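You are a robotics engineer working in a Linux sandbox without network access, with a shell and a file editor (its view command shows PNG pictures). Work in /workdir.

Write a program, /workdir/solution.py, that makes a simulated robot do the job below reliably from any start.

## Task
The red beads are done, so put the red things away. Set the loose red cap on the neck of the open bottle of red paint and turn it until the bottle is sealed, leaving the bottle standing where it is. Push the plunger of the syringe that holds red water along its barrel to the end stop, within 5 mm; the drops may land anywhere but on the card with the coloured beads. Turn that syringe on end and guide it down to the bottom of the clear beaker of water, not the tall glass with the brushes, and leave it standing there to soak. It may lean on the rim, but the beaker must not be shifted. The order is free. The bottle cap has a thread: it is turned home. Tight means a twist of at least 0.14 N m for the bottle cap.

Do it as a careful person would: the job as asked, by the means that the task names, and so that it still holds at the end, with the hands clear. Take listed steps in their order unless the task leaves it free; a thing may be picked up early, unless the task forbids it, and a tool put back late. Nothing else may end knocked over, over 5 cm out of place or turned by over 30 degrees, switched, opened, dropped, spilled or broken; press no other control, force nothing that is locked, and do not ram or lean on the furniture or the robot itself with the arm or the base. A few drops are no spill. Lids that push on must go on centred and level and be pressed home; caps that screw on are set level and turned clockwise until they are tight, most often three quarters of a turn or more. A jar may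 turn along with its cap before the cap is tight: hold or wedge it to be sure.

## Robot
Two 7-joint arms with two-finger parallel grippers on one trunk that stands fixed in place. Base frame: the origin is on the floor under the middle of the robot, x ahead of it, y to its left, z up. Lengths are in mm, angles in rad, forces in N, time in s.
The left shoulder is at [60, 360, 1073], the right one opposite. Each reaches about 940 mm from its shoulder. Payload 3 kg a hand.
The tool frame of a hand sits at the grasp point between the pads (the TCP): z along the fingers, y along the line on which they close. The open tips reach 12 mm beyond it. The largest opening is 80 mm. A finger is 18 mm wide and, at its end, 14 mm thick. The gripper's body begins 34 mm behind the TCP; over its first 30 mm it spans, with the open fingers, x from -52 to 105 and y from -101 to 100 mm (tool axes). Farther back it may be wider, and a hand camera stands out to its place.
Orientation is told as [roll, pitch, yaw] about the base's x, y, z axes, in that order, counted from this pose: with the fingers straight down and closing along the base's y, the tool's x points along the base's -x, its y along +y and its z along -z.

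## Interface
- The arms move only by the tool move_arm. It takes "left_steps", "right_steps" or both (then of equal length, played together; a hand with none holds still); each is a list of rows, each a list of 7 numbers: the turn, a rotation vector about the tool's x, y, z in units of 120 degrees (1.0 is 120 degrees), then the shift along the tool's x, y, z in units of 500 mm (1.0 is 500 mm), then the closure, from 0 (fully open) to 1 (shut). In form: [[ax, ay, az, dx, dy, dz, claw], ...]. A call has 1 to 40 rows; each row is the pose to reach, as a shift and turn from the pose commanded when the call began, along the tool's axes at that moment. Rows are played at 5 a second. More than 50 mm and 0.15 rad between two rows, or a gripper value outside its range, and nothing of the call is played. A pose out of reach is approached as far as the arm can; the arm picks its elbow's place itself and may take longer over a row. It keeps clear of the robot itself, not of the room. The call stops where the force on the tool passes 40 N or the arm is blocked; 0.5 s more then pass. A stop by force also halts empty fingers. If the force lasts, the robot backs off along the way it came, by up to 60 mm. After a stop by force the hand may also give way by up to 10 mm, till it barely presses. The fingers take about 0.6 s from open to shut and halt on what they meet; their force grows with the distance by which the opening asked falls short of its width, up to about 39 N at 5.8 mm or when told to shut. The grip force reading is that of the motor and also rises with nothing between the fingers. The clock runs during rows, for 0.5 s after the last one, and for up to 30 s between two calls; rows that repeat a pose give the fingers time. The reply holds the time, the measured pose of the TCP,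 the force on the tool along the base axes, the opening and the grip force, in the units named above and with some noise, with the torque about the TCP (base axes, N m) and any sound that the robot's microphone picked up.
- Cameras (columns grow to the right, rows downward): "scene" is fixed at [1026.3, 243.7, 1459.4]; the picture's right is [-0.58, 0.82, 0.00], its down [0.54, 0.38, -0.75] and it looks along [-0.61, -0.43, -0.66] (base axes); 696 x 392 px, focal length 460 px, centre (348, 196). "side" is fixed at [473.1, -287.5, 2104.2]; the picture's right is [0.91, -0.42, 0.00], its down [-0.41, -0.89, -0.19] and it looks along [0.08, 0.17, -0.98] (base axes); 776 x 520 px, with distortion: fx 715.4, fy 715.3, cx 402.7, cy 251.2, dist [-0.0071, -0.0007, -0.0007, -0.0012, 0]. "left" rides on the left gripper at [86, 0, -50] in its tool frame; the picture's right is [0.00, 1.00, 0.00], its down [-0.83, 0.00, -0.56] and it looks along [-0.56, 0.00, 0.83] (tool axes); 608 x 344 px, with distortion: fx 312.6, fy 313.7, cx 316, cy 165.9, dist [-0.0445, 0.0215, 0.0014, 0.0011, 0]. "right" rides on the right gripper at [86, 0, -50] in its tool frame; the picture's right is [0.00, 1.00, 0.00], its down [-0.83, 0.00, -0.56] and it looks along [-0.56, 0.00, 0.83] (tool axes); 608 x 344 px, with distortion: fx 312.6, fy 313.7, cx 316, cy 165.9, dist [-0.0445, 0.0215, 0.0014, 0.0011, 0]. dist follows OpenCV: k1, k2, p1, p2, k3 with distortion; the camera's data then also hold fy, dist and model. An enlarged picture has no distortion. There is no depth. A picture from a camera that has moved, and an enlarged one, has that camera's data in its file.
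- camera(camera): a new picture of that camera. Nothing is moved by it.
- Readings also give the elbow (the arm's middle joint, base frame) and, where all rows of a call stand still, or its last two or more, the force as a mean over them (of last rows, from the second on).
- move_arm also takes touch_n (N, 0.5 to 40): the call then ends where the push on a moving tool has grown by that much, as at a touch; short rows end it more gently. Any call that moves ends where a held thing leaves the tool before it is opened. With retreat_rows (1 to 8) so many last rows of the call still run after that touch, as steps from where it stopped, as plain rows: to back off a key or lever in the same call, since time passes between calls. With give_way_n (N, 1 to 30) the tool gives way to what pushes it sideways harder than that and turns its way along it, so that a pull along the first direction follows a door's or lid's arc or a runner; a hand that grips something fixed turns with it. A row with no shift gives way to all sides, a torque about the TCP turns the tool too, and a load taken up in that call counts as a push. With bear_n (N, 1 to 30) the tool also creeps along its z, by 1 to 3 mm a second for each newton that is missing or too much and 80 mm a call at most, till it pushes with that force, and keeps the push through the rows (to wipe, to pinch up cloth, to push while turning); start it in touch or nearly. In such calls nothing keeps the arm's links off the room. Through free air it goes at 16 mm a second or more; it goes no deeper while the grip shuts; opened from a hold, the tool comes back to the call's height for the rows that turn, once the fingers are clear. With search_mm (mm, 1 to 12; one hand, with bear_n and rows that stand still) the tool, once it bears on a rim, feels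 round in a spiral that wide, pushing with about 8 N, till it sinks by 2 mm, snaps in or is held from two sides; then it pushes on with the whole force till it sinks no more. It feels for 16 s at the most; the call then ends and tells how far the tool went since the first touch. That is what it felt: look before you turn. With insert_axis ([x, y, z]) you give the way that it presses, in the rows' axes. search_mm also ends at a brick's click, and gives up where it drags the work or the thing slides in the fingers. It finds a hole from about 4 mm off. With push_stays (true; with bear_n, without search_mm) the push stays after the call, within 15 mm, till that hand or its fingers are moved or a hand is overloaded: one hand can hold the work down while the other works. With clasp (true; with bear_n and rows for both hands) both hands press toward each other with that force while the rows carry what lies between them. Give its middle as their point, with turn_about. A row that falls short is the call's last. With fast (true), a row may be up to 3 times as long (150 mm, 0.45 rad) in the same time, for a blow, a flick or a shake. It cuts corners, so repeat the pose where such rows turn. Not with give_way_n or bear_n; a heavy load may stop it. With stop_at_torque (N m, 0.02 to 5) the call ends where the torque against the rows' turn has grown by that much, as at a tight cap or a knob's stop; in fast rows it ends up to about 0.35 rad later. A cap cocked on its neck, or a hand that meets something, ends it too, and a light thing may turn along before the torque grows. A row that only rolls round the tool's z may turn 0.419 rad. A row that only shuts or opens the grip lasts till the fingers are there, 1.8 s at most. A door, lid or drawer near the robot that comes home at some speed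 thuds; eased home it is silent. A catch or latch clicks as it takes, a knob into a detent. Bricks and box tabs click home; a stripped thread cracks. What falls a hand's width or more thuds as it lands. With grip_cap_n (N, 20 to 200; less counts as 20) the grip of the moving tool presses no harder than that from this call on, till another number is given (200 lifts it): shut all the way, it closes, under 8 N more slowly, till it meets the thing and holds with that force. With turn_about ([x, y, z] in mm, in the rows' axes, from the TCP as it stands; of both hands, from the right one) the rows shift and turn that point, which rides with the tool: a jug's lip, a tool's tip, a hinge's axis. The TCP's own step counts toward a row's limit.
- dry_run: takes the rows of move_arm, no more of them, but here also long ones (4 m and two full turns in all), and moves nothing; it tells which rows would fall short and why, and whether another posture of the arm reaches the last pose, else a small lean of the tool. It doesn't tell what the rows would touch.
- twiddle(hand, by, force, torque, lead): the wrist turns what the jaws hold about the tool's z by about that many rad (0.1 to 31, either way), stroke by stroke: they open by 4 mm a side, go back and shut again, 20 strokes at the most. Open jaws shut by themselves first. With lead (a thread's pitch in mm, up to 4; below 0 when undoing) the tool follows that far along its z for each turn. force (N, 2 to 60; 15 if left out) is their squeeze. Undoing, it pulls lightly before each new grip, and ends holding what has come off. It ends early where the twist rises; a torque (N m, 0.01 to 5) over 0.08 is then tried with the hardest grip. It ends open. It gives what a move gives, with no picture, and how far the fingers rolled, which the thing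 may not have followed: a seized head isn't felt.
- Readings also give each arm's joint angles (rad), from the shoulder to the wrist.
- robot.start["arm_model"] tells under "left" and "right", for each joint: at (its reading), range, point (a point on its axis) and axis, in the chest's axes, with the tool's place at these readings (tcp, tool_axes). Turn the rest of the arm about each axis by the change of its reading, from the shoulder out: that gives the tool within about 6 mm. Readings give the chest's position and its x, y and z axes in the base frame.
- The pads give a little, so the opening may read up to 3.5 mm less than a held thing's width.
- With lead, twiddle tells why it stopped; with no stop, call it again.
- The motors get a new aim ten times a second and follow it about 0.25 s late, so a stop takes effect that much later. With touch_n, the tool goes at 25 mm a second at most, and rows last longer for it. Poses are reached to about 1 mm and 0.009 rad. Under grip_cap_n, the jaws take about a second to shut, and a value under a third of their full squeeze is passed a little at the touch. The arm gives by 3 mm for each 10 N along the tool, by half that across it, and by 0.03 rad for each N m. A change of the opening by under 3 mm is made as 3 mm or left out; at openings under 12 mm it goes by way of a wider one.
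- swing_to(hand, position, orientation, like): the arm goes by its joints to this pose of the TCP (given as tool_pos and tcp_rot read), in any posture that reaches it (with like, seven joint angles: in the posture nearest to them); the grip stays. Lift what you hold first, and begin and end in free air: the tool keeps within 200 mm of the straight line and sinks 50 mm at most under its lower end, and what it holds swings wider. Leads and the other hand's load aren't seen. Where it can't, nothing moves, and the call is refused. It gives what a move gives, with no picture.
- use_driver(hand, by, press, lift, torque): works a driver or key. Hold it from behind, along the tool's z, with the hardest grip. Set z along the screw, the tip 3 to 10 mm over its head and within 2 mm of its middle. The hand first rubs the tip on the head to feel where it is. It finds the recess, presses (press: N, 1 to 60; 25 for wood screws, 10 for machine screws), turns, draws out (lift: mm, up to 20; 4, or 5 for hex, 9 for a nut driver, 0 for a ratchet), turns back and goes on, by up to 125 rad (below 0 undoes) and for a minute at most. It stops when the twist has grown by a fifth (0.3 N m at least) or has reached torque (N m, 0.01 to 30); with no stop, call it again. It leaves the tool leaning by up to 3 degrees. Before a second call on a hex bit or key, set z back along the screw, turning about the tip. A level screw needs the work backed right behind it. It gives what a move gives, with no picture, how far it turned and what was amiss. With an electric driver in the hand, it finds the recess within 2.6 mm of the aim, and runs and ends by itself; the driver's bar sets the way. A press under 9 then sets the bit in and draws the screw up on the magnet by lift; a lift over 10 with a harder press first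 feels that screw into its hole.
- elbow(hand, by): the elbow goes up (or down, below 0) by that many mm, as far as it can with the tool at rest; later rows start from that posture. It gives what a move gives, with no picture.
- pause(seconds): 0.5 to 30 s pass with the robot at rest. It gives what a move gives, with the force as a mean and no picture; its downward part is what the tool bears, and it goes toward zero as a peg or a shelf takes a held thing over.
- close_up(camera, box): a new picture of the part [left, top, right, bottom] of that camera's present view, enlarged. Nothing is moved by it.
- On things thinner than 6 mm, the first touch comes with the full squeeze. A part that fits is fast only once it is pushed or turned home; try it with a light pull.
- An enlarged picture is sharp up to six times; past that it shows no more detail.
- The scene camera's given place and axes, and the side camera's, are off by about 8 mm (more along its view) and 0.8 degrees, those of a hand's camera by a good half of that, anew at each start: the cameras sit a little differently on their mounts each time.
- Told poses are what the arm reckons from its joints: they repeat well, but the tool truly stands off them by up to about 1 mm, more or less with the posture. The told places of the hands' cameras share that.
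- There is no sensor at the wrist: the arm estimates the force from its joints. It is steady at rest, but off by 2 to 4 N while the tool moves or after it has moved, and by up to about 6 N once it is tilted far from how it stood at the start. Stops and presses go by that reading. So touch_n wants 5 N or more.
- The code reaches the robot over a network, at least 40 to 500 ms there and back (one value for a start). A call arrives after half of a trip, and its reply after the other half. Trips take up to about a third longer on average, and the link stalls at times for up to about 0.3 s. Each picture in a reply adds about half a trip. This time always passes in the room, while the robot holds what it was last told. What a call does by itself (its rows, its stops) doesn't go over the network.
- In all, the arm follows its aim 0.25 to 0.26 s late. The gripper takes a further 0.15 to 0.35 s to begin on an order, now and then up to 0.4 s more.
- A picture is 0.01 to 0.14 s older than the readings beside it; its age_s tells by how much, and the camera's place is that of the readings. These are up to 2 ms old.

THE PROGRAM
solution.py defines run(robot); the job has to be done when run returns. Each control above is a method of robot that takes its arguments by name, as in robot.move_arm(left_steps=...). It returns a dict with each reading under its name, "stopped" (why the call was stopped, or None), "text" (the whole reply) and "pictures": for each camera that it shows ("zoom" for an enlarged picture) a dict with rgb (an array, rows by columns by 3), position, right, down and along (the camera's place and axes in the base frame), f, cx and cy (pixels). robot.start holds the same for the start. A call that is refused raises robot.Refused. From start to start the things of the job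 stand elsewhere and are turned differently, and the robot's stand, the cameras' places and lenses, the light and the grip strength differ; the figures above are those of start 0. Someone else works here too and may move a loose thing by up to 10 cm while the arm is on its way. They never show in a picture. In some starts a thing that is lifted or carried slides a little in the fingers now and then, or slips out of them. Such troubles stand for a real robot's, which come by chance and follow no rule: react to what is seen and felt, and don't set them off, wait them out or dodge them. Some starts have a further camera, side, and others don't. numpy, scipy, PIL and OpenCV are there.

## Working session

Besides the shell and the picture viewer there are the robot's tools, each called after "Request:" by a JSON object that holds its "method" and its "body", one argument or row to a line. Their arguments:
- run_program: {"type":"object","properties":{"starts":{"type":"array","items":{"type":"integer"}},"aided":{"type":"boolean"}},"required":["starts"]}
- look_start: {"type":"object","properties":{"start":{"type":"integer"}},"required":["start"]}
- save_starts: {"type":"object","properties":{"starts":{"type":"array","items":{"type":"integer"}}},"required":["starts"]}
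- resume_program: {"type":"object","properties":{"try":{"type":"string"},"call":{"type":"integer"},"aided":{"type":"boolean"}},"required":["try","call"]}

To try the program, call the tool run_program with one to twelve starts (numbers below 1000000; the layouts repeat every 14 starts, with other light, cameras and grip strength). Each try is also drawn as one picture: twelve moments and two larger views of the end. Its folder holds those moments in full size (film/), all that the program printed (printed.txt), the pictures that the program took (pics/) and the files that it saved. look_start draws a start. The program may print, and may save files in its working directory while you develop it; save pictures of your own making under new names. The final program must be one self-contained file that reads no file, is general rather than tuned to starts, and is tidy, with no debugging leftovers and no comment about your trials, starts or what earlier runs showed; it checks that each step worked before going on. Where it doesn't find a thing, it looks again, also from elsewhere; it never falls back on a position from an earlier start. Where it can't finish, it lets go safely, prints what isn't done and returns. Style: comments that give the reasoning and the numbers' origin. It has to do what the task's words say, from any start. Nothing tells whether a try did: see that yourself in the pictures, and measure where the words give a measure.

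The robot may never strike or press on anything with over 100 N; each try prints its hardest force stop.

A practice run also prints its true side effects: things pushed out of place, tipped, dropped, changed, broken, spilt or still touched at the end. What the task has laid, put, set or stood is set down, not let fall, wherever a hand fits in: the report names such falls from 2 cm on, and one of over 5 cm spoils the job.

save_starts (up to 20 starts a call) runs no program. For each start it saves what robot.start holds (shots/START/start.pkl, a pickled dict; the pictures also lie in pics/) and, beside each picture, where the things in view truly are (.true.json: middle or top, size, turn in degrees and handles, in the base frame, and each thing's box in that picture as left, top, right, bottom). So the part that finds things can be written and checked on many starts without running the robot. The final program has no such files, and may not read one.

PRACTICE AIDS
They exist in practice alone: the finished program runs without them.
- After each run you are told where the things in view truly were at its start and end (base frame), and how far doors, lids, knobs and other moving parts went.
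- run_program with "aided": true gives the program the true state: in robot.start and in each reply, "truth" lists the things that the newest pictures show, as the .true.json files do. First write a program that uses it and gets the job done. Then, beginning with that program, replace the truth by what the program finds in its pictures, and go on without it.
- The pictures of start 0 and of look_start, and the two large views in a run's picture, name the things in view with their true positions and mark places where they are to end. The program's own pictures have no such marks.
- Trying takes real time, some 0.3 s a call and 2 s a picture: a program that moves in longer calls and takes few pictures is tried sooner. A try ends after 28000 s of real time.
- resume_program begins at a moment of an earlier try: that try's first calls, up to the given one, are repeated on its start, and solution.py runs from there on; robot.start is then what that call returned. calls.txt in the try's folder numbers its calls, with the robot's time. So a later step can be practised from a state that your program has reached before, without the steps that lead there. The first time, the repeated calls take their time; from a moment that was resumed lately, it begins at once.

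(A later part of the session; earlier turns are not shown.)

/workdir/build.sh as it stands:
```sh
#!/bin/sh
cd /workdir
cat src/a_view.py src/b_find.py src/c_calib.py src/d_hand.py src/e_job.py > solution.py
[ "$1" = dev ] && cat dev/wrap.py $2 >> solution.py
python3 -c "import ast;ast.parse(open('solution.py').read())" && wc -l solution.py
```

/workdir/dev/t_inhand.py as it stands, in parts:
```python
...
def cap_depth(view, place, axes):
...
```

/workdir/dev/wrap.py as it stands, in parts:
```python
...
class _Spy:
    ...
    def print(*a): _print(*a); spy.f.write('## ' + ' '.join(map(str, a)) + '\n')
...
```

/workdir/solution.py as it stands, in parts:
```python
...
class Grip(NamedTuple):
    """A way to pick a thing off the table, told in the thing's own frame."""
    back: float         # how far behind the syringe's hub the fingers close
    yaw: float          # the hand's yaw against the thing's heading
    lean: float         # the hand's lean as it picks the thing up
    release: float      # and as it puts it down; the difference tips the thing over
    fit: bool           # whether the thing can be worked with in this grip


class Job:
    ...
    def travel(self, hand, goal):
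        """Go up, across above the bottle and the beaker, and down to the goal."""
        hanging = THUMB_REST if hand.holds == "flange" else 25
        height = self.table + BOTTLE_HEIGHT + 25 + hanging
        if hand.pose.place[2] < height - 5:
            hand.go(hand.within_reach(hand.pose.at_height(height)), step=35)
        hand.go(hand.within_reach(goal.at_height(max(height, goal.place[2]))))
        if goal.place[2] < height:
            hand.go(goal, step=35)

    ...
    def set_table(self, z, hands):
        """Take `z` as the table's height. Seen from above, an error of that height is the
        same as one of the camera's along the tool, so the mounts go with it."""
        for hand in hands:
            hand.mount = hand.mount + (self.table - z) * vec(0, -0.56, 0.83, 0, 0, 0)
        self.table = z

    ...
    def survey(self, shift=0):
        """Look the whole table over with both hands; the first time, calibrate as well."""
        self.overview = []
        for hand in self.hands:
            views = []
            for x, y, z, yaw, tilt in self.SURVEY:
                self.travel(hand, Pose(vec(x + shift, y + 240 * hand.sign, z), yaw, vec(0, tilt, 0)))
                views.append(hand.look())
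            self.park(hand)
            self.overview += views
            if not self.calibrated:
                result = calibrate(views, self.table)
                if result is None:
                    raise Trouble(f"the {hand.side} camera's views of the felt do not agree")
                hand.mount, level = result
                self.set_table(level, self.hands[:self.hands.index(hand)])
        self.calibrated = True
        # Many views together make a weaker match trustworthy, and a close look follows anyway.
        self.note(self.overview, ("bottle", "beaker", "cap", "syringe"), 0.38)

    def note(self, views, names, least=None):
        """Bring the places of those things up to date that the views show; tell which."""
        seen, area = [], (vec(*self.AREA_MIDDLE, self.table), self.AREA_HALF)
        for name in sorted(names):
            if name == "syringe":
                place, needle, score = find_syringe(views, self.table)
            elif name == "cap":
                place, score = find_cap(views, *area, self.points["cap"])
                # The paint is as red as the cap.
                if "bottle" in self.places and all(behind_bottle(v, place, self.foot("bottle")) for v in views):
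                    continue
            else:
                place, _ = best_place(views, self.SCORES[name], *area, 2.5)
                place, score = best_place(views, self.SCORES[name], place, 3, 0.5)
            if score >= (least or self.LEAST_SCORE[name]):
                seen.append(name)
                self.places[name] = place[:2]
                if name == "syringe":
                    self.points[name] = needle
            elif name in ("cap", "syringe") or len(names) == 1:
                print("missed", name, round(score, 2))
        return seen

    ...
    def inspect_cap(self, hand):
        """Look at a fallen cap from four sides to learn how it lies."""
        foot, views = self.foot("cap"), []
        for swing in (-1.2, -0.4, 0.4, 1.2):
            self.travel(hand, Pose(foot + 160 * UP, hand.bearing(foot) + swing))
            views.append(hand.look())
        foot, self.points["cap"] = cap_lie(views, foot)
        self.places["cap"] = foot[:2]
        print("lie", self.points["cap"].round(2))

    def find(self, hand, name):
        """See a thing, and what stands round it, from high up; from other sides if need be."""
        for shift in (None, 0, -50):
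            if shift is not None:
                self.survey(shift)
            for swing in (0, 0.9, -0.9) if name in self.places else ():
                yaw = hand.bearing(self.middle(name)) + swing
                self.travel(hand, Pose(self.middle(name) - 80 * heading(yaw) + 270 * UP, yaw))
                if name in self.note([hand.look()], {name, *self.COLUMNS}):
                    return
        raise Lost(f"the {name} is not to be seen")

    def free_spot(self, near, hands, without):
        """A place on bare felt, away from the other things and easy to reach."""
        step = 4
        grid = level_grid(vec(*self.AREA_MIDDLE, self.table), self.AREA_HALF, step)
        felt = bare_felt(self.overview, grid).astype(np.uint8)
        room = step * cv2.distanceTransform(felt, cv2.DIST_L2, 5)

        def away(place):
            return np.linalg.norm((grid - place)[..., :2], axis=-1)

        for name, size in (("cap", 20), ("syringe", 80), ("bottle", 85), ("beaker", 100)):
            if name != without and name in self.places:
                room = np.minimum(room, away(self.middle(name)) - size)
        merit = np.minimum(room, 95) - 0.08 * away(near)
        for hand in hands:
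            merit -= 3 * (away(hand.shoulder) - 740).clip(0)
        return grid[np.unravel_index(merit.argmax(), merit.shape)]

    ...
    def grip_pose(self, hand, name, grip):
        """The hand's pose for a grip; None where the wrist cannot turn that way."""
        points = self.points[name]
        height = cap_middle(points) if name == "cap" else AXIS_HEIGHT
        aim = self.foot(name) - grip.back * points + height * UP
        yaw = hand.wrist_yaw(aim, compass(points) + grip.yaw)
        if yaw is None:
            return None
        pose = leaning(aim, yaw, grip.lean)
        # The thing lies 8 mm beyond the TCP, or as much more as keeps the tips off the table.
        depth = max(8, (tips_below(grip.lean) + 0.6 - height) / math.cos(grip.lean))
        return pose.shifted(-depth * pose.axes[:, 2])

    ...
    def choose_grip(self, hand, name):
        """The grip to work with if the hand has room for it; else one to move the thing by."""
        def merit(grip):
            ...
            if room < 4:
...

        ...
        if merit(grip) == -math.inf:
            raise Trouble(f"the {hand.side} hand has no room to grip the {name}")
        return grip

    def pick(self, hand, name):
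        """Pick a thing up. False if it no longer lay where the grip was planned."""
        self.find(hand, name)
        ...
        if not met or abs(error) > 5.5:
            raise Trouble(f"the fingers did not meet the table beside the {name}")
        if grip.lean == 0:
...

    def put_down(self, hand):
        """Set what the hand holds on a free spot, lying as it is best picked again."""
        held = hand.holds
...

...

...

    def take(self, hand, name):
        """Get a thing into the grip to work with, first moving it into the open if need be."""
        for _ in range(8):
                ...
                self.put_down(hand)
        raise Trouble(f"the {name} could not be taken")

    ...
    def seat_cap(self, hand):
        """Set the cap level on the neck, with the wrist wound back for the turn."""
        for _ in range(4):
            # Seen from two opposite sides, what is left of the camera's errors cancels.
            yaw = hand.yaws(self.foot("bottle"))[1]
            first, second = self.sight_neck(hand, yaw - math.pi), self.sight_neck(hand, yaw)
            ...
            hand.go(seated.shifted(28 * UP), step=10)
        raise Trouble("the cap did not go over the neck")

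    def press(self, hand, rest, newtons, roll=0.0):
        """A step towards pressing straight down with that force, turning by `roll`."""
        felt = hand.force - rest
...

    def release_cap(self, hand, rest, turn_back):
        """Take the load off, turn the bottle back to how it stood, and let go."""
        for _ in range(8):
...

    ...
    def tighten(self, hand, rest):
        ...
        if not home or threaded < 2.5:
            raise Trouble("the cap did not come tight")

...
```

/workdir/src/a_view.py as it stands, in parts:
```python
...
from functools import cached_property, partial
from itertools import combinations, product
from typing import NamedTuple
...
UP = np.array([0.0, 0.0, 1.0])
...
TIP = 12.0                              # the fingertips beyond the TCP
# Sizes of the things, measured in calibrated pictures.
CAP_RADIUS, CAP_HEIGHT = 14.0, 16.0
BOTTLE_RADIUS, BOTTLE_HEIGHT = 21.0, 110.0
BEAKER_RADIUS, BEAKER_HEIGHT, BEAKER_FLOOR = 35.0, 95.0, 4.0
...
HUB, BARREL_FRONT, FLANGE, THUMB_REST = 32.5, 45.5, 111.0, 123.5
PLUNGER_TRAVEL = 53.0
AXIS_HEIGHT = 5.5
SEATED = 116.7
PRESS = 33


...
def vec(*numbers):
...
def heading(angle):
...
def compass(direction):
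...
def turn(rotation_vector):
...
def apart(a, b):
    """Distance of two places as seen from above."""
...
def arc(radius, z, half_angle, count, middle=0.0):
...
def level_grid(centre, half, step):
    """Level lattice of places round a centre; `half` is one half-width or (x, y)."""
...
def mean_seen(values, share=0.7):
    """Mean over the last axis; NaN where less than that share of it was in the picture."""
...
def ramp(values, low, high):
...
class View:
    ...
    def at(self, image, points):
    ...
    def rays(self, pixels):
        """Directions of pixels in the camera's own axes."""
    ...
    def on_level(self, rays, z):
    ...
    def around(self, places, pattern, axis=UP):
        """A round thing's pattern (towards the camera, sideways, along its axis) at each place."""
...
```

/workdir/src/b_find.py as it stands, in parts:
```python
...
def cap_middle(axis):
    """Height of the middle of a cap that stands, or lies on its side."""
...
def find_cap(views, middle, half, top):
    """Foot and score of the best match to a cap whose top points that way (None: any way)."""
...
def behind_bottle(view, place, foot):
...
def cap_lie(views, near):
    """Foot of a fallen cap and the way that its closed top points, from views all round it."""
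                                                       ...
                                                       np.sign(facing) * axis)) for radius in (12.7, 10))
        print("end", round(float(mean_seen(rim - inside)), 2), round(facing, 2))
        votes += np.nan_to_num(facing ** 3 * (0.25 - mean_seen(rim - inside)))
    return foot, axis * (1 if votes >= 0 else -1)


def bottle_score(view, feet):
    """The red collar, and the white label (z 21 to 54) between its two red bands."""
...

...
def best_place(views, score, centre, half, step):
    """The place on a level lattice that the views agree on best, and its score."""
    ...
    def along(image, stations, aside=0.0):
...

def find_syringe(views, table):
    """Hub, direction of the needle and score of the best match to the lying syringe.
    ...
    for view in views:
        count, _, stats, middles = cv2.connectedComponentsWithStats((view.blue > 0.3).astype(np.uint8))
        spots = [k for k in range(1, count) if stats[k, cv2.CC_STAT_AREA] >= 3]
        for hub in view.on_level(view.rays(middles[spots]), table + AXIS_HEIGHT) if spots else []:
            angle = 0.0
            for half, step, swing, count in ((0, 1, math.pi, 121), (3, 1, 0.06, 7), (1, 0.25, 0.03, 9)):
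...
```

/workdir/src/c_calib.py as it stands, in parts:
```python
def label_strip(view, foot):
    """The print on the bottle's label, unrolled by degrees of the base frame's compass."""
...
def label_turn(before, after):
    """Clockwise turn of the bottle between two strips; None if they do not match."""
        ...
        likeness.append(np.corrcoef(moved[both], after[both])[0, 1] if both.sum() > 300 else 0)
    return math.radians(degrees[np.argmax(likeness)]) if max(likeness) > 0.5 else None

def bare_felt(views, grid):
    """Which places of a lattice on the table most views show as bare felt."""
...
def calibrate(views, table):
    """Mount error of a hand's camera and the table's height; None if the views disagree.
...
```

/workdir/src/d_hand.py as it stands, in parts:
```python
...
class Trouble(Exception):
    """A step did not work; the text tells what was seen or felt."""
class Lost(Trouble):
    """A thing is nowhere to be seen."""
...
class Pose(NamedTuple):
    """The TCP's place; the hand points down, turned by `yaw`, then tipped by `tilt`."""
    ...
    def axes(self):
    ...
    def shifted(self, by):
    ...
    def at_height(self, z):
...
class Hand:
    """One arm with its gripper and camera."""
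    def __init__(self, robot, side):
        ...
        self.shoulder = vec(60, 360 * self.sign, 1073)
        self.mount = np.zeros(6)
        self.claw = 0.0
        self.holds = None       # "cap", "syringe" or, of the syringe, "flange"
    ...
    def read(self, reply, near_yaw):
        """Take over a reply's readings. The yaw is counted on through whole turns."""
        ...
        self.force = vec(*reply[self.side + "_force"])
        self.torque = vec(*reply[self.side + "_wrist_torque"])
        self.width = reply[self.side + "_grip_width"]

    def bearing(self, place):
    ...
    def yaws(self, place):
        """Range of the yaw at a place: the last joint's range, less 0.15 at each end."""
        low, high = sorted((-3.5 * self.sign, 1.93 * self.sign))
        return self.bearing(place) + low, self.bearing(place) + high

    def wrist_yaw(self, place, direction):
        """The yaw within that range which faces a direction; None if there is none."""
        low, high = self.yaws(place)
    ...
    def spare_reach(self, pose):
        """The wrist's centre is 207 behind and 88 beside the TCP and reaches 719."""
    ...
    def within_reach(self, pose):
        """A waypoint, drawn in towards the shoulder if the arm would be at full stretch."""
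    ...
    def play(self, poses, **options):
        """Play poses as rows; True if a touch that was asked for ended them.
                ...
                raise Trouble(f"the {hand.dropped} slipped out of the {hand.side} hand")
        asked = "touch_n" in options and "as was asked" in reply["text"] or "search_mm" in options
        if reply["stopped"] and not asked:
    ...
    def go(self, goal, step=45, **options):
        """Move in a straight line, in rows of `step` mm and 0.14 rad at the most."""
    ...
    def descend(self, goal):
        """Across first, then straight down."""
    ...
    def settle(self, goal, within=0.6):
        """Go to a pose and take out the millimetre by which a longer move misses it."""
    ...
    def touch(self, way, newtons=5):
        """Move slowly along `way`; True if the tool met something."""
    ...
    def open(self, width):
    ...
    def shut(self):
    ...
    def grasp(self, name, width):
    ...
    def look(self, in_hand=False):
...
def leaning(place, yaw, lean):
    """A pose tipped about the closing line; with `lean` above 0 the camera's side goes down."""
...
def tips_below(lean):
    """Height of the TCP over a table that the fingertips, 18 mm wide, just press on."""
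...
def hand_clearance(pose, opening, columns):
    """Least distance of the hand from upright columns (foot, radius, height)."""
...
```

View /workdir/view/inhand.png

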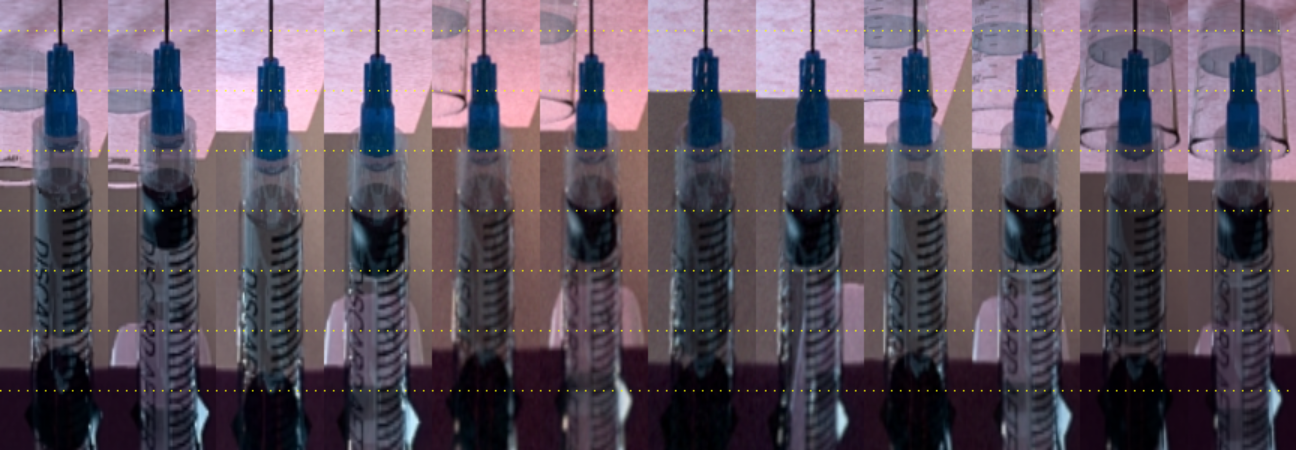

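```bash
cd /workdir && mkdir -p old && cp -r src old/src_017 && python3 - <<'E'
import re
def sub(path, old, new):
    s=open(path).read(); assert s.count(old)==1,(path,old,s.count(old)); open(path,'w').write(s.replace(old,new))
a='src/a_view.py'
sub(a,'from itertools import combinations, product','from itertools import combinations, cycle, product')
sub(a,'''CAP_RADIUS, CAP_HEIGHT = 14.0, 16.0
''','''CAP_RADIUS, CAP_BORE, CAP_HEIGHT = 14.0, 12.0, 16.0
CAP_SINK, THREAD_PITCH = 9.5, 3.0       # how far the cap goes over the neck before it threads
''')
sub(a,'''SEATED = 116.7
PRESS = 33
''','''
# The push with which the cap is turned. The felt holds the bottle with 6.3 mN m a newton,
# so it only begins to turn along at 0.2 N m, well above the 0.14 that count as tight;
# and the push stays under the robot's 40 N stop.
PRESS = 33
''')
b='src/b_find.py'
sub(b,'''        print("end", round(float(mean_seen(rim - inside)), 2), round(facing, 2))
''','')
sub(b,'''def bottle_score(view, feet):''','''def cap_depth(view, pose):
    """How far beyond the TCP the rim of the held cap is; it may have slid in the fingers."""
    depths = np.arange(8, 28, 0.2)
    rims = pose.place + depths[:, None] * pose.axes[:, 2]
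    inner, outer = (view.at(view.red, view.around(rims, arc(CAP_RADIUS + margin, -margin, 1, 15)))
                    for margin in (-0.5, 0.5))
    return depths[np.nan_to_num(mean_seen(inner - outer)).argmax()]


def bottle_score(view, feet):''')
sub(b,'''def find_syringe(views, table):''','''def blue_spots(view, z):
    """Where the rays through the picture's blue spots meet the level `z`."""
    _, _, stats, middles = cv2.connectedComponentsWithStats((view.blue > 0.3).astype(np.uint8))
    spots = middles[1:][stats[1:, cv2.CC_STAT_AREA] >= 3]
    return view.on_level(view.rays(spots), z) if len(spots) else []


def hub_shift(view, hub, ahead, aside):
    """How far ahead of its due place the held syringe's hub is; None if it is not near."""
    shifts, length = np.arange(-20, 20, 0.25), 15.5
    line = hub + shifts[:, None, None] * ahead + np.arange(-3, 4)[:, None] * aside
    blue = np.nan_to_num(ramp(view.at(view.blue, line), 0.15, 0.35)).max(1) - 0.5
    fit = np.array([blue[np.abs(shifts - shift) < length / 2].sum() for shift in shifts])
    return shifts[fit.argmax()] if fit.max() > length else None


def find_syringe(views, table):''')
sub(b,'''        count, _, stats, middles = cv2.connectedComponentsWithStats((view.blue > 0.3).astype(np.uint8))
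        spots = [k for k in range(1, count) if stats[k, cv2.CC_STAT_AREA] >= 3]
        for hub in view.on_level(view.rays(middles[spots]), table + AXIS_HEIGHT) if spots else []:
''','''        for hub in blue_spots(view, table + AXIS_HEIGHT):
''')
sub(b,'if max(likeness) > 0.5 else None','if max(likeness) > 0.4 else None')
d='src/d_hand.py'
sub(d,'''        self.mount = np.zeros(6)
''','''        # How far the hand can yaw from the arm's bearing: the last joint's range, less 0.15.
        self.swings = sorted((-3.5 * self.sign, 1.93 * self.sign))
        self.mount = np.zeros(6)
''')
sub(d,'''        self.torque = vec(*reply[self.side + "_wrist_torque"])
''','')
sub(d,'''        """Range of the yaw at a place: the last joint's range, less 0.15 at each end."""
        low, high = sorted((-3.5 * self.sign, 1.93 * self.sign))
        return self.bearing(place) + low, self.bearing(place) + high
''','''        return [self.bearing(place) + swing for swing in self.swings]
''')
sub(d,'''"""The yaw within that range which faces''','''"""The yaw within the wrist's range which faces''')
sub(d,''' in reply["text"] or "search_mm" in options''',''' in reply["text"]''')
E
cat > src/e_job.py <<'E'
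# ------------------------------------------------------------------ the job

class Grip(NamedTuple):
    """A way to pick a thing off the table, told in the thing's own frame."""
    back: float         # how far behind the syringe's hub the fingers close
    yaw: float          # the hand's yaw against the thing's heading
    lean: float         # the hand's lean as it picks the thing up
    release: float      # and as it puts it down; the difference tips the thing over
    fit: bool           # whether the thing can be worked with in this grip


class Job:
    """The steps of the job, and what is known of the table and the things on it."""

    # Where the things can be: what the arms reach of the table, and 10 cm more.
    AREA_MIDDLE, AREA_HALF = (700, 0), (270, 600)
    # Poses (x, y from the hand's lane, z, yaw, tilt) that cover this area. The turned and
    # the tilted ones let the calibration tell the mount's errors apart.
    SURVEY = ((480, 0, 1100, 0, 0), (620, -60, 1050, 1.1, 0), (620, 0, 1060, 0, 0),
              (620, 60, 1050, -1.1, 0), (650, 0, 1020, 0, 0.4))
    REACH = 795         # from the shoulder, for a hand that points down at the table
    SCORES = {"bottle": bottle_score, "beaker": beaker_score}
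    # A full match scores 1; these lie between the things' own scores and the clutter's.
    LEAST_SCORE = {"cap": 0.6, "bottle": 0.72, "beaker": 0.66, "syringe": 0.6}
    # What the hand must keep clear of: the bottle with its cap, the beaker with its spout.
    COLUMNS = {"bottle": (BOTTLE_RADIUS, BOTTLE_HEIGHT + 7),
               "beaker": (BEAKER_RADIUS + 4, BEAKER_HEIGHT)}
    # The jaws' opening for a thing, and the width that they read on it (the pads give a little).
    JAWS = {"cap": (46, 26.7), "syringe": (28, 9.1), "flange": (32, 11.8)}
    # Heights of the TCP: the held cap, whose rim is 16 mm beyond it, 18 mm above the neck;
    # and the same cap seated on the neck.
    OVER_NECK, SEATED = BOTTLE_HEIGHT + 16 + 18, BOTTLE_HEIGHT + 16 - CAP_SINK
    HANDLE = (FLANGE + THUMB_REST) / 2      # the station where the syringe is held on end

    def __init__(self, robot):
        self.hands = [Hand(robot, side) for side in ("left", "right")]
        self.hands[0].partner, self.hands[1].partner = self.hands[::-1]
        self.table = 760.0      # an ordinary table; a first guess that need only be right to 3 cm
        self.survey_shifts = cycle((0, -50, 30))
        self.overview = []
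        self.places = {}        # the foot of each thing; of the syringe, the place under its hub
        self.points = {"cap": UP}   # the way that the cap's top and the needle point; None: unknown
        self.grip = None
        self.threaded = None    # the cap's turn on the thread; None while it is loose
        self.undone = {"bottle": "the bottle is not sealed",
                       "plunger": "the plunger is not at its stop",
                       "beaker": "the syringe does not stand in the beaker"}

    # ---- moving about

    def travel(self, hand, goal):
        """Go up, across above the bottle and the beaker, and down to the goal."""
        hanging = THUMB_REST if hand.holds == "flange" else 25
        height = self.table + BOTTLE_HEIGHT + 25 + hanging
        if hand.pose.place[2] < height - 5:
            hand.go(hand.within_reach(hand.pose.at_height(height)), step=35)
        hand.go(hand.within_reach(goal.at_height(max(height, goal.place[2]))))
        if goal.place[2] < height:
            hand.go(goal, step=35)

    def park(self, hand):
        """Take a hand high up on its own side, out of the other one's way."""
        parked = Pose(vec(450, 420 * hand.sign, 1130), 0.0)
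        if np.linalg.norm(hand.pose.place - parked.place) > 15:
            self.travel(hand, parked)

    def foot(self, name):
        return vec(*self.places[name], self.table)

    def middle(self, name):
        return self.foot(name) - 45 * self.points[name] if name == "syringe" else self.foot(name)

    def distance(self, hand, name):
        return apart(hand.shoulder, self.middle(name))

    def set_table(self, z, hands):
        """Take `z` as the table's height.

        Seen from above, an error of that height is the same as one of the camera's place
        along the tool (told here in camera axes), so the mounts go with it.
        """
        for hand in hands:
            hand.mount = hand.mount + (self.table - z) * vec(0, -0.56, 0.83, 0, 0, 0)
        self.table = z

    # ---- looking

    def survey(self):
        """Look the whole table over with both hands; the first time, calibrate as well."""
        shift, overview = next(self.survey_shifts), []
        for hand in self.hands:
            self.park(hand)
        for hand in self.hands:
            views = []
            for x, y, z, yaw, tilt in self.SURVEY:
                self.travel(hand, Pose(vec(x + shift, y + 240 * hand.sign, z), yaw, vec(0, tilt, 0)))
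                views.append(hand.look())
            self.park(hand)
            overview += views
            if not self.overview:
                result = calibrate(views, self.table)
                if result is None:
                    raise Trouble(f"the {hand.side} camera's views of the felt do not agree")
                hand.mount, level = result
                self.set_table(level, self.hands[:self.hands.index(hand)])
        self.overview = overview
        # Many views together make a weaker match trustworthy, and a close look follows anyway.
        self.note(overview, self.LEAST_SCORE, 0.38)

    def require(self, *names):
        """Survey the table, from other places each time, till these things have been seen."""
        for _ in range(3):
            if not all(name in self.places for name in names):
                self.survey()
        for name in names:
            if name not in self.places:
                raise Lost(f"the {name} is not to be seen")

    def note(self, views, names, least=None):
        """Bring the places of those things up to date that the views show; tell which."""
        seen, area = [], (vec(*self.AREA_MIDDLE, self.table), self.AREA_HALF)
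        for name in sorted(names):
            if name == "syringe":
                place, needle, score = find_syringe(views, self.table)
            elif name == "cap":
                place, score = find_cap(views, *area, self.points["cap"])
                # The paint is as red as the cap.
                if "bottle" in self.places and all(
                        behind_bottle(view, place, self.foot("bottle")) for view in views):
                    continue
            else:
                place, _ = best_place(views, self.SCORES[name], *area, 2.5)
                place, score = best_place(views, self.SCORES[name], place, 3, 0.5)
            if score >= (least or self.LEAST_SCORE[name]):
                seen.append(name)
                self.places[name] = place[:2]
                if name == "syringe":
                    self.points[name] = needle
        return seen

    def find(self, hand, name):
        """See a thing, and what stands round it, from high up; from other sides if need be."""
        self.park(hand.partner)
        for again in range(3):
            if again:
                self.survey()
            for swing in (0, 0.9, -0.9):
                yaw = hand.bearing(self.middle(name)) + swing
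                self.travel(hand, Pose(self.middle(name) - 80 * heading(yaw) + 270 * UP, yaw))
                if name in self.note([hand.look()], {name, *self.COLUMNS}):
                    return
        raise Lost(f"the {name} is not to be seen")

    def hover(self, hand, name, height, swing):
        """Get right above the bottle or the beaker, even if it is moved meanwhile; the view."""
        for _ in range(4):
            above = Pose(self.foot(name) + height * UP, hand.bearing(self.foot(name)) + swing)
            if apart(hand.pose.place, above.place) < 20:
                hand.go(above)
            else:
                self.travel(hand, above)
            view = hand.look()
            if not self.note([view], [name], 0.6):
                self.find(hand, name)
            elif apart(self.places[name], hand.pose.place) < 8:
                return view
        raise Trouble(f"the {hand.side} hand did not get above the {name}")

    def inspect_cap(self, hand):
        """Look at a fallen cap from four sides to learn how it lies."""
        foot, views = self.foot("cap"), []
        for swing in (-1.2, -0.4, 0.4, 1.2):
            self.travel(hand, Pose(foot + 160 * UP, hand.bearing(foot) + swing))
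            views.append(hand.look())
        foot, self.points["cap"] = cap_lie(views, foot)
        self.places["cap"] = foot[:2]

    def free_spot(self, near, hands, without):
        """A place on bare felt, away from the other things and easy to reach."""
        step = 4
        grid = level_grid(vec(*self.AREA_MIDDLE, self.table), self.AREA_HALF, step)
        felt = bare_felt(self.overview, grid).astype(np.uint8)
        room = step * cv2.distanceTransform(felt, cv2.DIST_L2, 5)

        def away(place):
            return np.linalg.norm((grid - place)[..., :2], axis=-1)

        # The tall things count as wider, since the hand's body has to stay clear of them too.
        for name, size in (("cap", 20), ("syringe", 80), ("bottle", 85), ("beaker", 100)):
            if name != without and name in self.places:
                room = np.minimum(room, away(self.middle(name)) - size)
        merit = np.minimum(room, 95) - 0.08 * away(near)
        for hand in hands:
            merit -= 3 * (away(hand.shoulder) - (self.REACH - 55)).clip(0)
        return grid[np.unravel_index(merit.argmax(), merit.shape)]

    # ---- picking up and putting down

    def grip_pose(self, hand, name, grip):
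        """The hand's pose for a grip; None where the wrist cannot turn that way."""
        points = self.points[name]
        height = cap_middle(points) if name == "cap" else AXIS_HEIGHT
        aim = self.foot(name) - grip.back * points + height * UP
        yaw = hand.wrist_yaw(aim, compass(points) + grip.yaw)
        if yaw is None:
            return None
        pose = leaning(aim, yaw, grip.lean)
        # The thing lies 8 mm beyond the TCP, or as much more as keeps the tips off the table.
        depth = max(8, (tips_below(grip.lean) + 0.6 - height) / math.cos(grip.lean))
        return pose.shifted(-depth * pose.axes[:, 2])

    def room_for(self, hand, name, pose):
        """The hand's clearance in a pose, with the jaws open for that thing."""
        if pose is None or hand.spare_reach(pose) < 0:
            return -math.inf
        columns = [(self.foot(other), *size) for other, size in self.COLUMNS.items()
                   if other in self.places]
        return hand_clearance(pose, self.JAWS[name][0], columns)

    def grips(self, name):
        if name == "syringe":
            # To work with: by the barrel's back half, with the camera over the needle.
            return [Grip(station - HUB, yaw, lean, lean, yaw > 0 and lean == 0 and station >= 70)
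                    for station in (86, 78, 70, 62, 54) for yaw in (math.pi, 0)
                    for lean in (0, 0.17, 0.3, -0.3, -0.55)]
        top, all_round = self.points["cap"][2], np.arange(0, math.tau, 0.1)
        if top > 0:
            return [Grip(0, yaw, lean, lean, lean == 0)
                    for yaw in all_round for lean in (0, 0.17, 0.3, 0.5)]
        # A fallen cap is tipped as far as the hand can lean at the table, and settles by itself:
        # from its side on to its rim, from upside down on to its side.
        return ([Grip(0, yaw, lean, -0.85, False) for yaw in (all_round if top else [math.pi])
                 for lean in (0.5, 0.3, 0)]
                + [Grip(0, yaw, lean, 0.6, False) for yaw in (all_round if top else [0])
                   for lean in (-0.7, -0.5, -0.3, 0)])

    def choose_grip(self, hand, name):
        """The grip to work with if the hand has room for it; else one to move the thing by."""
        def merit(grip):
            pose = self.grip_pose(hand, name, grip)
            room = self.room_for(hand, name, pose)
            if room < 4:
                return -math.inf
            return (min(room, 22) + 30 * (grip.fit and room > 8) + 40 * abs(grip.lean - grip.release)
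                    + grip.back / 20 - 8 * abs(grip.lean) - abs(pose.yaw - hand.pose.yaw))

        grip = max(self.grips(name), key=merit)
        if merit(grip) == -math.inf:
            raise Trouble(f"the {hand.side} hand has no room to grip the {name}")
        return grip

    def pick(self, hand, name):
        """Pick a thing up. False if it no longer lay where the grip was planned."""
        self.find(hand, name)
        if self.distance(hand, name) > max(self.REACH, self.distance(hand.partner, name)):
            return False
        if self.points[name] is None:
            self.inspect_cap(hand)
        self.grip = grip = self.choose_grip(hand, name)
        hand.open(self.JAWS[name][0])
        pose = planned = self.grip_pose(hand, name, grip)
        for rise in (145, 45) if grip.fit else (145,):
            above = Pose(pose.place + rise * UP, pose.yaw)
            if rise > BOTTLE_HEIGHT:
                # The camera looks back under the hand, so from high up the hand stands off a little.
                self.travel(hand, above.shifted(25 * above.axes[:, 0]))
            else:
                hand.descend(above)
            seen = self.note([hand.look()], {name, *self.COLUMNS})
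            pose = self.grip_pose(hand, name, grip)
            if (name not in seen or self.room_for(hand, name, pose) < 3
                    or apart(pose.place, planned.place) > 12):
                return False
        if not grip.fit:
            hand.descend(pose.shifted(35 * UP))
        hand.settle(pose.shifted(12 * UP))
        # The fingertips feel for the table on both sides of the thing.
        met = hand.touch((self.table + tips_below(grip.lean) - 8 - hand.pose.place[2]) * UP)
        error = hand.pose.place[2] - tips_below(grip.lean) - self.table
        if not met or abs(error) > 5.5:
            raise Trouble(f"the fingers did not meet the table beside the {name}")
        if grip.lean == 0:
            self.set_table(self.table + error, self.hands)
        hand.settle(pose.shifted(error * UP))
        hand.grasp(name, self.JAWS[name][1])
        return True

    def put_down(self, hand, *other_hands):
        """Set what the hand holds on a free spot, lying as it is best picked again."""
        held = hand.holds
        name = "cap" if held == "cap" else "syringe"
        lean = -1.1 if held == "flange" else self.grip.release
        spot = self.free_spot(self.middle(name), [hand, *other_hands], name)
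        # Best the hand leans in towards its shoulder, and a syringe lies across the table.
        best = hand.bearing(spot) + math.pi * (lean < 0)
        if held == "syringe":
            best = hand.sign * math.pi / 2 - self.grip.yaw

        def merit(yaw):
            room = self.room_for(hand, name, leaning(spot + 20 * UP, yaw, lean))
            return min(room, 30) - 8 * abs(math.remainder(yaw - best, math.tau))

        yaw = max(np.linspace(*hand.yaws(spot), 60), key=merit)
        self.travel(hand, leaning(spot + (65 if held == "flange" else 40) * UP, yaw, lean))
        hand.touch(-45 * UP)
        self.places[name] = spot[:2]
        if name == "syringe":
            self.points[name] = heading(yaw)
        else:
            self.points[name] = UP if lean == self.grip.lean else None
        hand.open(self.JAWS[held][0])
        hand.go(hand.pose.shifted(40 * UP), step=20)

    def take(self, hand, name):
        """Get a thing into the grip to work with, first moving it into the open if need be."""
        for _ in range(8):
            mover = min((hand, hand.partner), key=lambda h: max(self.distance(h, name), self.REACH))
            if self.pick(mover, name):
                if self.grip.fit and mover is hand:
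                    return
                self.put_down(mover, hand)
        raise Trouble(f"the {name} could not be taken")

    # ---- the cap

    def close_bottle(self):
        self.require("cap", "bottle")
        hand = min(self.hands, key=lambda h: max(self.distance(h, "bottle"),
                                                 min(self.distance(h, "cap"), self.REACH)))
        if self.threaded is None:
            self.take(hand, "cap")
            rest = self.seat_cap(hand)
        else:
            self.park(hand.partner)
            self.check_cap(hand, self.hover(hand, "bottle", self.OVER_NECK, 0))
            rest = self.regrip(hand)
        self.tighten(hand, rest)
        hand.go(hand.within_reach(hand.pose.at_height(self.table + self.OVER_NECK)), step=15)
        self.check_cap(hand, hand.look())
        print(f"The cap is tight after {math.degrees(self.threaded):.0f} degrees.")
        self.undone.pop("bottle", None)

    def check_cap(self, hand, view):
        """See that the bottle stands and carries the cap."""
        rim = self.foot("bottle") + (BOTTLE_HEIGHT - CAP_SINK - 2) * UP
        if find_cap([view], rim, 5, UP)[1] < 0.5:
            self.threaded, hand.dropped = None, "cap"
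            raise Trouble("the cap is not to be seen on the bottle")

    def sight_neck(self, hand, swing):
        view = self.hover(hand, "bottle", self.OVER_NECK, swing)
        neck, edge = best_place([view], collar_edge, self.foot("bottle"), 4, 0.1)
        return neck if edge > 0.2 else self.foot("bottle")

    def seat_cap(self, hand):
        """Set the cap level on the neck, with the wrist wound back for the turn.

        Tells the force reading of the free hand, from which the push is counted.
        """
        for _ in range(4):
            # Seen from two opposite sides, what is left of the camera's errors cancels.
            first, second = (self.sight_neck(hand, hand.swings[1] - back) for back in (math.pi, 0))
            if apart(first, second) > 4:
                continue
            depth = cap_depth(hand.look(in_hand=True), hand.pose)
            on_rim = Pose((first + second) / 2 + (BOTTLE_HEIGHT + depth) * UP, hand.pose.yaw)
            hand.settle(on_rim.shifted(5 * UP), 0.4)
            rest = hand.force
            for swing in (0, 1, -1, None):
                if not hand.touch((on_rim.place[2] - CAP_SINK - 6 - hand.pose.place[2]) * UP, 6):
                    break
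                if hand.pose.place[2] < on_rim.place[2] - CAP_SINK / 2:
                    # From here on the cap belongs to the bottle and would lift it.
                    hand.holds, self.threaded = None, 0.0
                    self.places["bottle"] = hand.pose.place[:2]
                    return rest
                if swing is not None:
                    self.hook_cap(hand, depth, -heading(hand.bearing(on_rim.place) + swing))
            hand.go(on_rim.shifted(18 * UP), step=10)
        raise Trouble("the cap did not go over the neck")

    @staticmethod
    def hook_cap(hand, depth, side):
        """Bring a cap that stands on the neck's rim over the neck.

        The play is under a millimetre, and rubbing would only drag the light bottle along.
        So the cap is tipped, its low side is sunk outside the neck and drawn against it,
        and it is levelled again, 3 mm deep and well above the thread. That takes up 2 mm
        of error in any direction.
        """
        top, yaw = hand.pose.place - depth * UP, hand.pose.yaw

        def pose(tip, outward, sunk):
            tilt = tip * np.cross(UP, side)
            low_edge = turn(tilt) @ (CAP_BORE * side - depth * UP)
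            return Pose(top + (CAP_BORE + outward) * side - sunk * UP - low_edge, yaw, tilt)

        way = ((0, 0, 0), (0, 0, -3), (0.35, 2.5, -3), (0.35, 2.5, 3), (0.35, -2, 3), (0, -2, 3), (0, 0, 3))
        if hand.play([pose(*row) for a, b in zip(way, way[1:]) for row in np.linspace(a, b, 7)[1:]],
                     touch_n=10):
            hand.go(hand.pose.shifted(8 * UP))
            hand.go(pose(0, 0, -4))

    def tighten(self, hand, rest):
        """Turn the cap while pressing the bottle on the felt, till the bottle turns too."""
        for _ in range(4):
            if self.stroke(hand, rest):
                # A cap that binds within the first half turn is not home but cocked.
                if self.threaded < 2.5:
                    break
                return
            rest = self.regrip(hand)
        raise Trouble("the cap did not come tight")

    def regrip(self, hand):
        """Wind the open hand back and grip the cap on the bottle; the free hand's force."""
        place = self.foot("bottle") + (self.SEATED - THREAD_PITCH * self.threaded / math.tau) * UP
        hand.open(self.JAWS["cap"][0])
        hand.settle(Pose(place, hand.pose.yaw))
        hand.settle(Pose(place, hand.yaws(place)[1]))
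        rest = hand.force
        hand.grasp("cap", self.JAWS["cap"][1])
        hand.holds = None
        return rest

    def press(self, hand, rest, newtons, roll=0.0):
        """A step towards pressing straight down with that force, turning by `roll`."""
        felt = hand.force - rest
        astray = hand.pose.place[:2] - self.places["bottle"]
        # The arm gives by 0.3 mm a newton along the tool and by half that across it. Yielding
        # to most of the side force, with a weak pull to the middle, keeps the bottle upright.
        shift = vec(*(0.1 * felt[:2] - 0.15 * astray), np.clip(0.3 * (felt[2] - newtons), -3, 3))
        hand.go(Pose(hand.pose.place + shift, hand.pose.yaw + roll))

    def stroke(self, hand, rest):
        """Turn the cap as far as the wrist goes and let go; True if the cap is home.

        The torque reading is too coarse for 0.14 N m, so the label is watched instead:
        the cap is home once the pressed bottle has followed it for three steps.
        """
        def label():
            return label_strip(hand.look(), vec(*hand.pose.place[:2], self.table))

        def pressed():
            return (hand.force - rest)[2] > force - 4

        step, force, strip = 0.2, PRESS, label()
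        last_yaw, dragged, following = hand.yaws(hand.pose.place)[0], 0.0, 0
        try:
            for _ in range(70):
                slid_up = hand.pose.place[2] < self.table + self.SEATED - 7
                if following == 3 or hand.pose.yaw < last_yaw + step or slid_up:
                    break
                if apart(hand.pose.place, self.places["bottle"]) > 6:
                    raise Trouble("the bottle leans or slides under the push")
                yaw = hand.pose.yaw
                try:
                    self.press(hand, rest, force, -step * pressed())
                except Blocked:
                    force = max(force - 1, 30)
                rolled = yaw - hand.pose.yaw
                if rolled > step / 2:
                    before, strip = strip, label()
                    turned = label_turn(before, strip) or 0.0
                    turned *= turned > 0.05      # less is the match's own scatter
                    dragged += turned
                    self.threaded += rolled - turned
                    following = following + 1 if turned > 0.7 * rolled and pressed() else 0
            return following == 3
        finally:
            self.release_cap(hand, rest, dragged)

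    def release_cap(self, hand, rest, turn_back):
        """Take the load off, turn the bottle back to how it stood, and let go."""
        for _ in range(8):
            if (hand.force - rest)[2] > 3:
                self.press(hand, rest, 0)
        if turn_back:
            hand.go(hand.pose._replace(yaw=hand.pose.yaw + turn_back))
        hand.open(self.JAWS["cap"][0])
        self.places["bottle"] = hand.pose.place[:2]

    # ---- the syringe

    def soak_syringe(self):
        """One hand holds the barrel; the other pushes the plunger and takes the syringe on end."""
        self.require("syringe", "beaker")
        taker = next((hand for hand in self.hands if hand.holds == "flange"), None)
        if taker is None:
            taker = min(self.hands, key=lambda h: max(
                self.distance(h, "beaker"), min(self.distance(h.partner, "syringe"), self.REACH)))
            self.take(taker.partner, "syringe")
            self.empty_syringe(taker.partner, taker)
            self.hand_over(taker.partner, taker)
        self.stand_in_beaker(taker)

    def sight_hub(self, holder):
        """Correct the grip by where the hub is seen; the syringe may slide in the fingers."""
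        ahead, aside, _ = holder.pose.axes.T
        shift = hub_shift(holder.look(in_hand=True), self.on_syringe(holder, HUB).place, ahead, aside)
        if shift is None or abs(shift) > 10:
            raise Trouble("the syringe is out of place in the fingers")
        self.grip = self.grip._replace(back=self.grip.back + shift)

    def on_syringe(self, holder, station):
        """The other hand's pose with its TCP at a station, pointing along the held syringe."""
        ahead, _, deep = holder.pose.axes.T
        place = holder.pose.place + (self.grip.back + HUB - station) * ahead + 8 * deep
        return Pose(place, 0.0, vec(holder.sign * math.pi / 4, 0, 0))

    def empty_syringe(self, holder, taker):
        """Push the plunger home with the other hand's shut fingers.

        The hands lean by 45 degrees, each from its own side. The needle then points down at
        bare felt and across the table, never out towards the card with the beads.
        """
        spot, side = self.free_spot(vec(620, 0, 0), self.hands, "syringe"), holder.sign
        self.travel(holder, Pose(spot + 190 * UP, -side * math.pi / 2, vec(-side * math.pi / 4, 0, 0)))
        self.sight_hub(holder)
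        taker.shut()
        self.travel(taker, self.on_syringe(holder, THUMB_REST + PLUNGER_TRAVEL + TIP + 60))
        taker.settle(self.on_syringe(holder, THUMB_REST + PLUNGER_TRAVEL + TIP + 6), 0.8)
        for newtons in (10, 18, 30):
            # The way goes on past the stop by what the two arms give.
            beyond = self.on_syringe(holder, THUMB_REST + TIP - 8 - 0.6 * newtons)
            met = taker.touch(beyond.place - taker.pose.place, newtons)
            self.sight_hub(holder)
            stop = self.on_syringe(holder, THUMB_REST + TIP)
            short = (stop.place - taker.pose.place) @ taker.pose.axes[:, 2]
            if not met or short < -6:
                raise Trouble("the fingers missed the plunger")
            if short < 2.5:
                print(f"The plunger meets its stop {short:+.1f} mm from where it is due.")
                self.undone.pop("plunger", None)
                return
        raise Trouble(f"the plunger sticks {short:.0f} mm before its stop")

    def hand_over(self, holder, taker):
        """The pushing hand takes the syringe by its flange and thumb rest, along its fingers."""
        taker.go(self.on_syringe(holder, THUMB_REST + TIP + 15))
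        taker.open(self.JAWS["flange"][0])
        taker.go(self.on_syringe(holder, self.HANDLE), step=8)
        taker.settle(self.on_syringe(holder, self.HANDLE), 1.2)
        taker.grasp("flange", self.JAWS["flange"][1])
        holder.open(32)
        ahead, _, deep = holder.pose.axes.T
        holder.go(holder.pose.shifted(30 * ahead - 70 * deep), step=25)

    def stand_in_beaker(self, hand):
        """Lower the hanging syringe till the needle meets the bottom, and let it lean."""
        self.find(hand, "beaker")
        self.hover(hand, "beaker", self.HANDLE + BEAKER_HEIGHT + 15, 0)
        stood = self.foot("beaker")
        bottom = Pose(stood + (self.HANDLE + BEAKER_FLOOR) * UP, hand.pose.yaw)
        hand.go(bottom.shifted(25 * UP), step=15)
        if best_place([hand.look(in_hand=True)], beaker_score, stood, 10, 0.5)[1] < 0.35:
            raise Trouble("the beaker is no longer under the hand")
        if not hand.touch(-37 * UP):
            raise Trouble("the needle did not meet the beaker's bottom")
        # In two steps, so that the syringe leans on a finger first and is eased to the rim.
        hand.open(24)
        hand.open(70)
        hand.go(hand.pose.shifted(60 * UP), step=15)
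        self.places["syringe"] = stood[:2]
        for swing in (0, 1.2, -1.2):
            hand.go(hand.pose._replace(yaw=bottom.yaw + swing))
            view = hand.look()
            hubs = blue_spots(view, self.table + BEAKER_FLOOR + HUB)
            if any(apart(hub, stood) < BEAKER_RADIUS for hub in hubs):
                self.undone.pop("beaker")
                if self.note([view], ["beaker"]) and apart(self.places["beaker"], stood) > 5:
                    print("The beaker has shifted.")
                return
        raise Trouble("the syringe is not to be seen in the beaker")

    # ---- after a trouble

    def clear_hands(self, keep):
        """Take the hands out of the way, an empty one first, and set down what they hold."""
        for hand in sorted(self.hands, key=lambda h: h.holds is not None):
            if hand.dropped:
                name, hand.dropped = "cap" if hand.dropped == "cap" else "syringe", None
                self.places[name] = hand.pose.place[:2]
                if name == "cap":
                    self.points[name] = None
            if hand.holds is None and hand.pose.place[2] < self.table + 290:
                if hand.claw == 1:
                    hand.open(hand.width + 18)
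                hand.go(hand.within_reach(hand.pose.shifted(-30 * hand.pose.axes[:, 2])), step=20)
            elif hand.holds not in (None, keep):
                self.put_down(hand)
            self.park(hand)

    def tidy(self, keep=None):
        for _ in range(3):
            try:
                return self.clear_hands(keep)
            except Trouble as trouble:
                print(f"While clearing the hands, {trouble}.")

    def attempt(self, step):
        """Do a step, beginning it anew after each trouble, and leave the hands empty and clear."""
        for _ in range(6):
            try:
                step()
                break
            except Trouble as trouble:
                print(f"Trouble: {trouble}.")
                if isinstance(trouble, Lost):
                    break
                # A syringe that hangs from the hand is ready for the beaker as it is.
                self.tidy(keep="flange")
        self.tidy()


def run(robot):
    job = Job(robot)
    job.attempt(job.close_bottle)
    job.attempt(job.soak_syringe)
    for what in job.undone.values():
        print(f"Not done: {what}.")
E
cat > dev/x_hook.py <<'E'
import random
_sn = Job.sight_neck
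_OFF = []
def _sight(self, hand, swing):
    if not _OFF:
        a = float(hand.mount[0]) * 1000 % math.tau
        _OFF.append(2.0 * heading(a)); print('offset', _OFF[0].round(1))
    return _sn(self, hand, swing) + _OFF[0]
Job.sight_neck = _sight
E
./build.sh dev dev/x_hook.py
```

```text
1300 solution.pyTraceback (most recent call last):
  File "<stdin>", line 53, in <module>
  File "<stdin>", line 3, in sub
AssertionError: ('src/b_find.py', 'if max(likeness) > 0.5 else None', 0)
```

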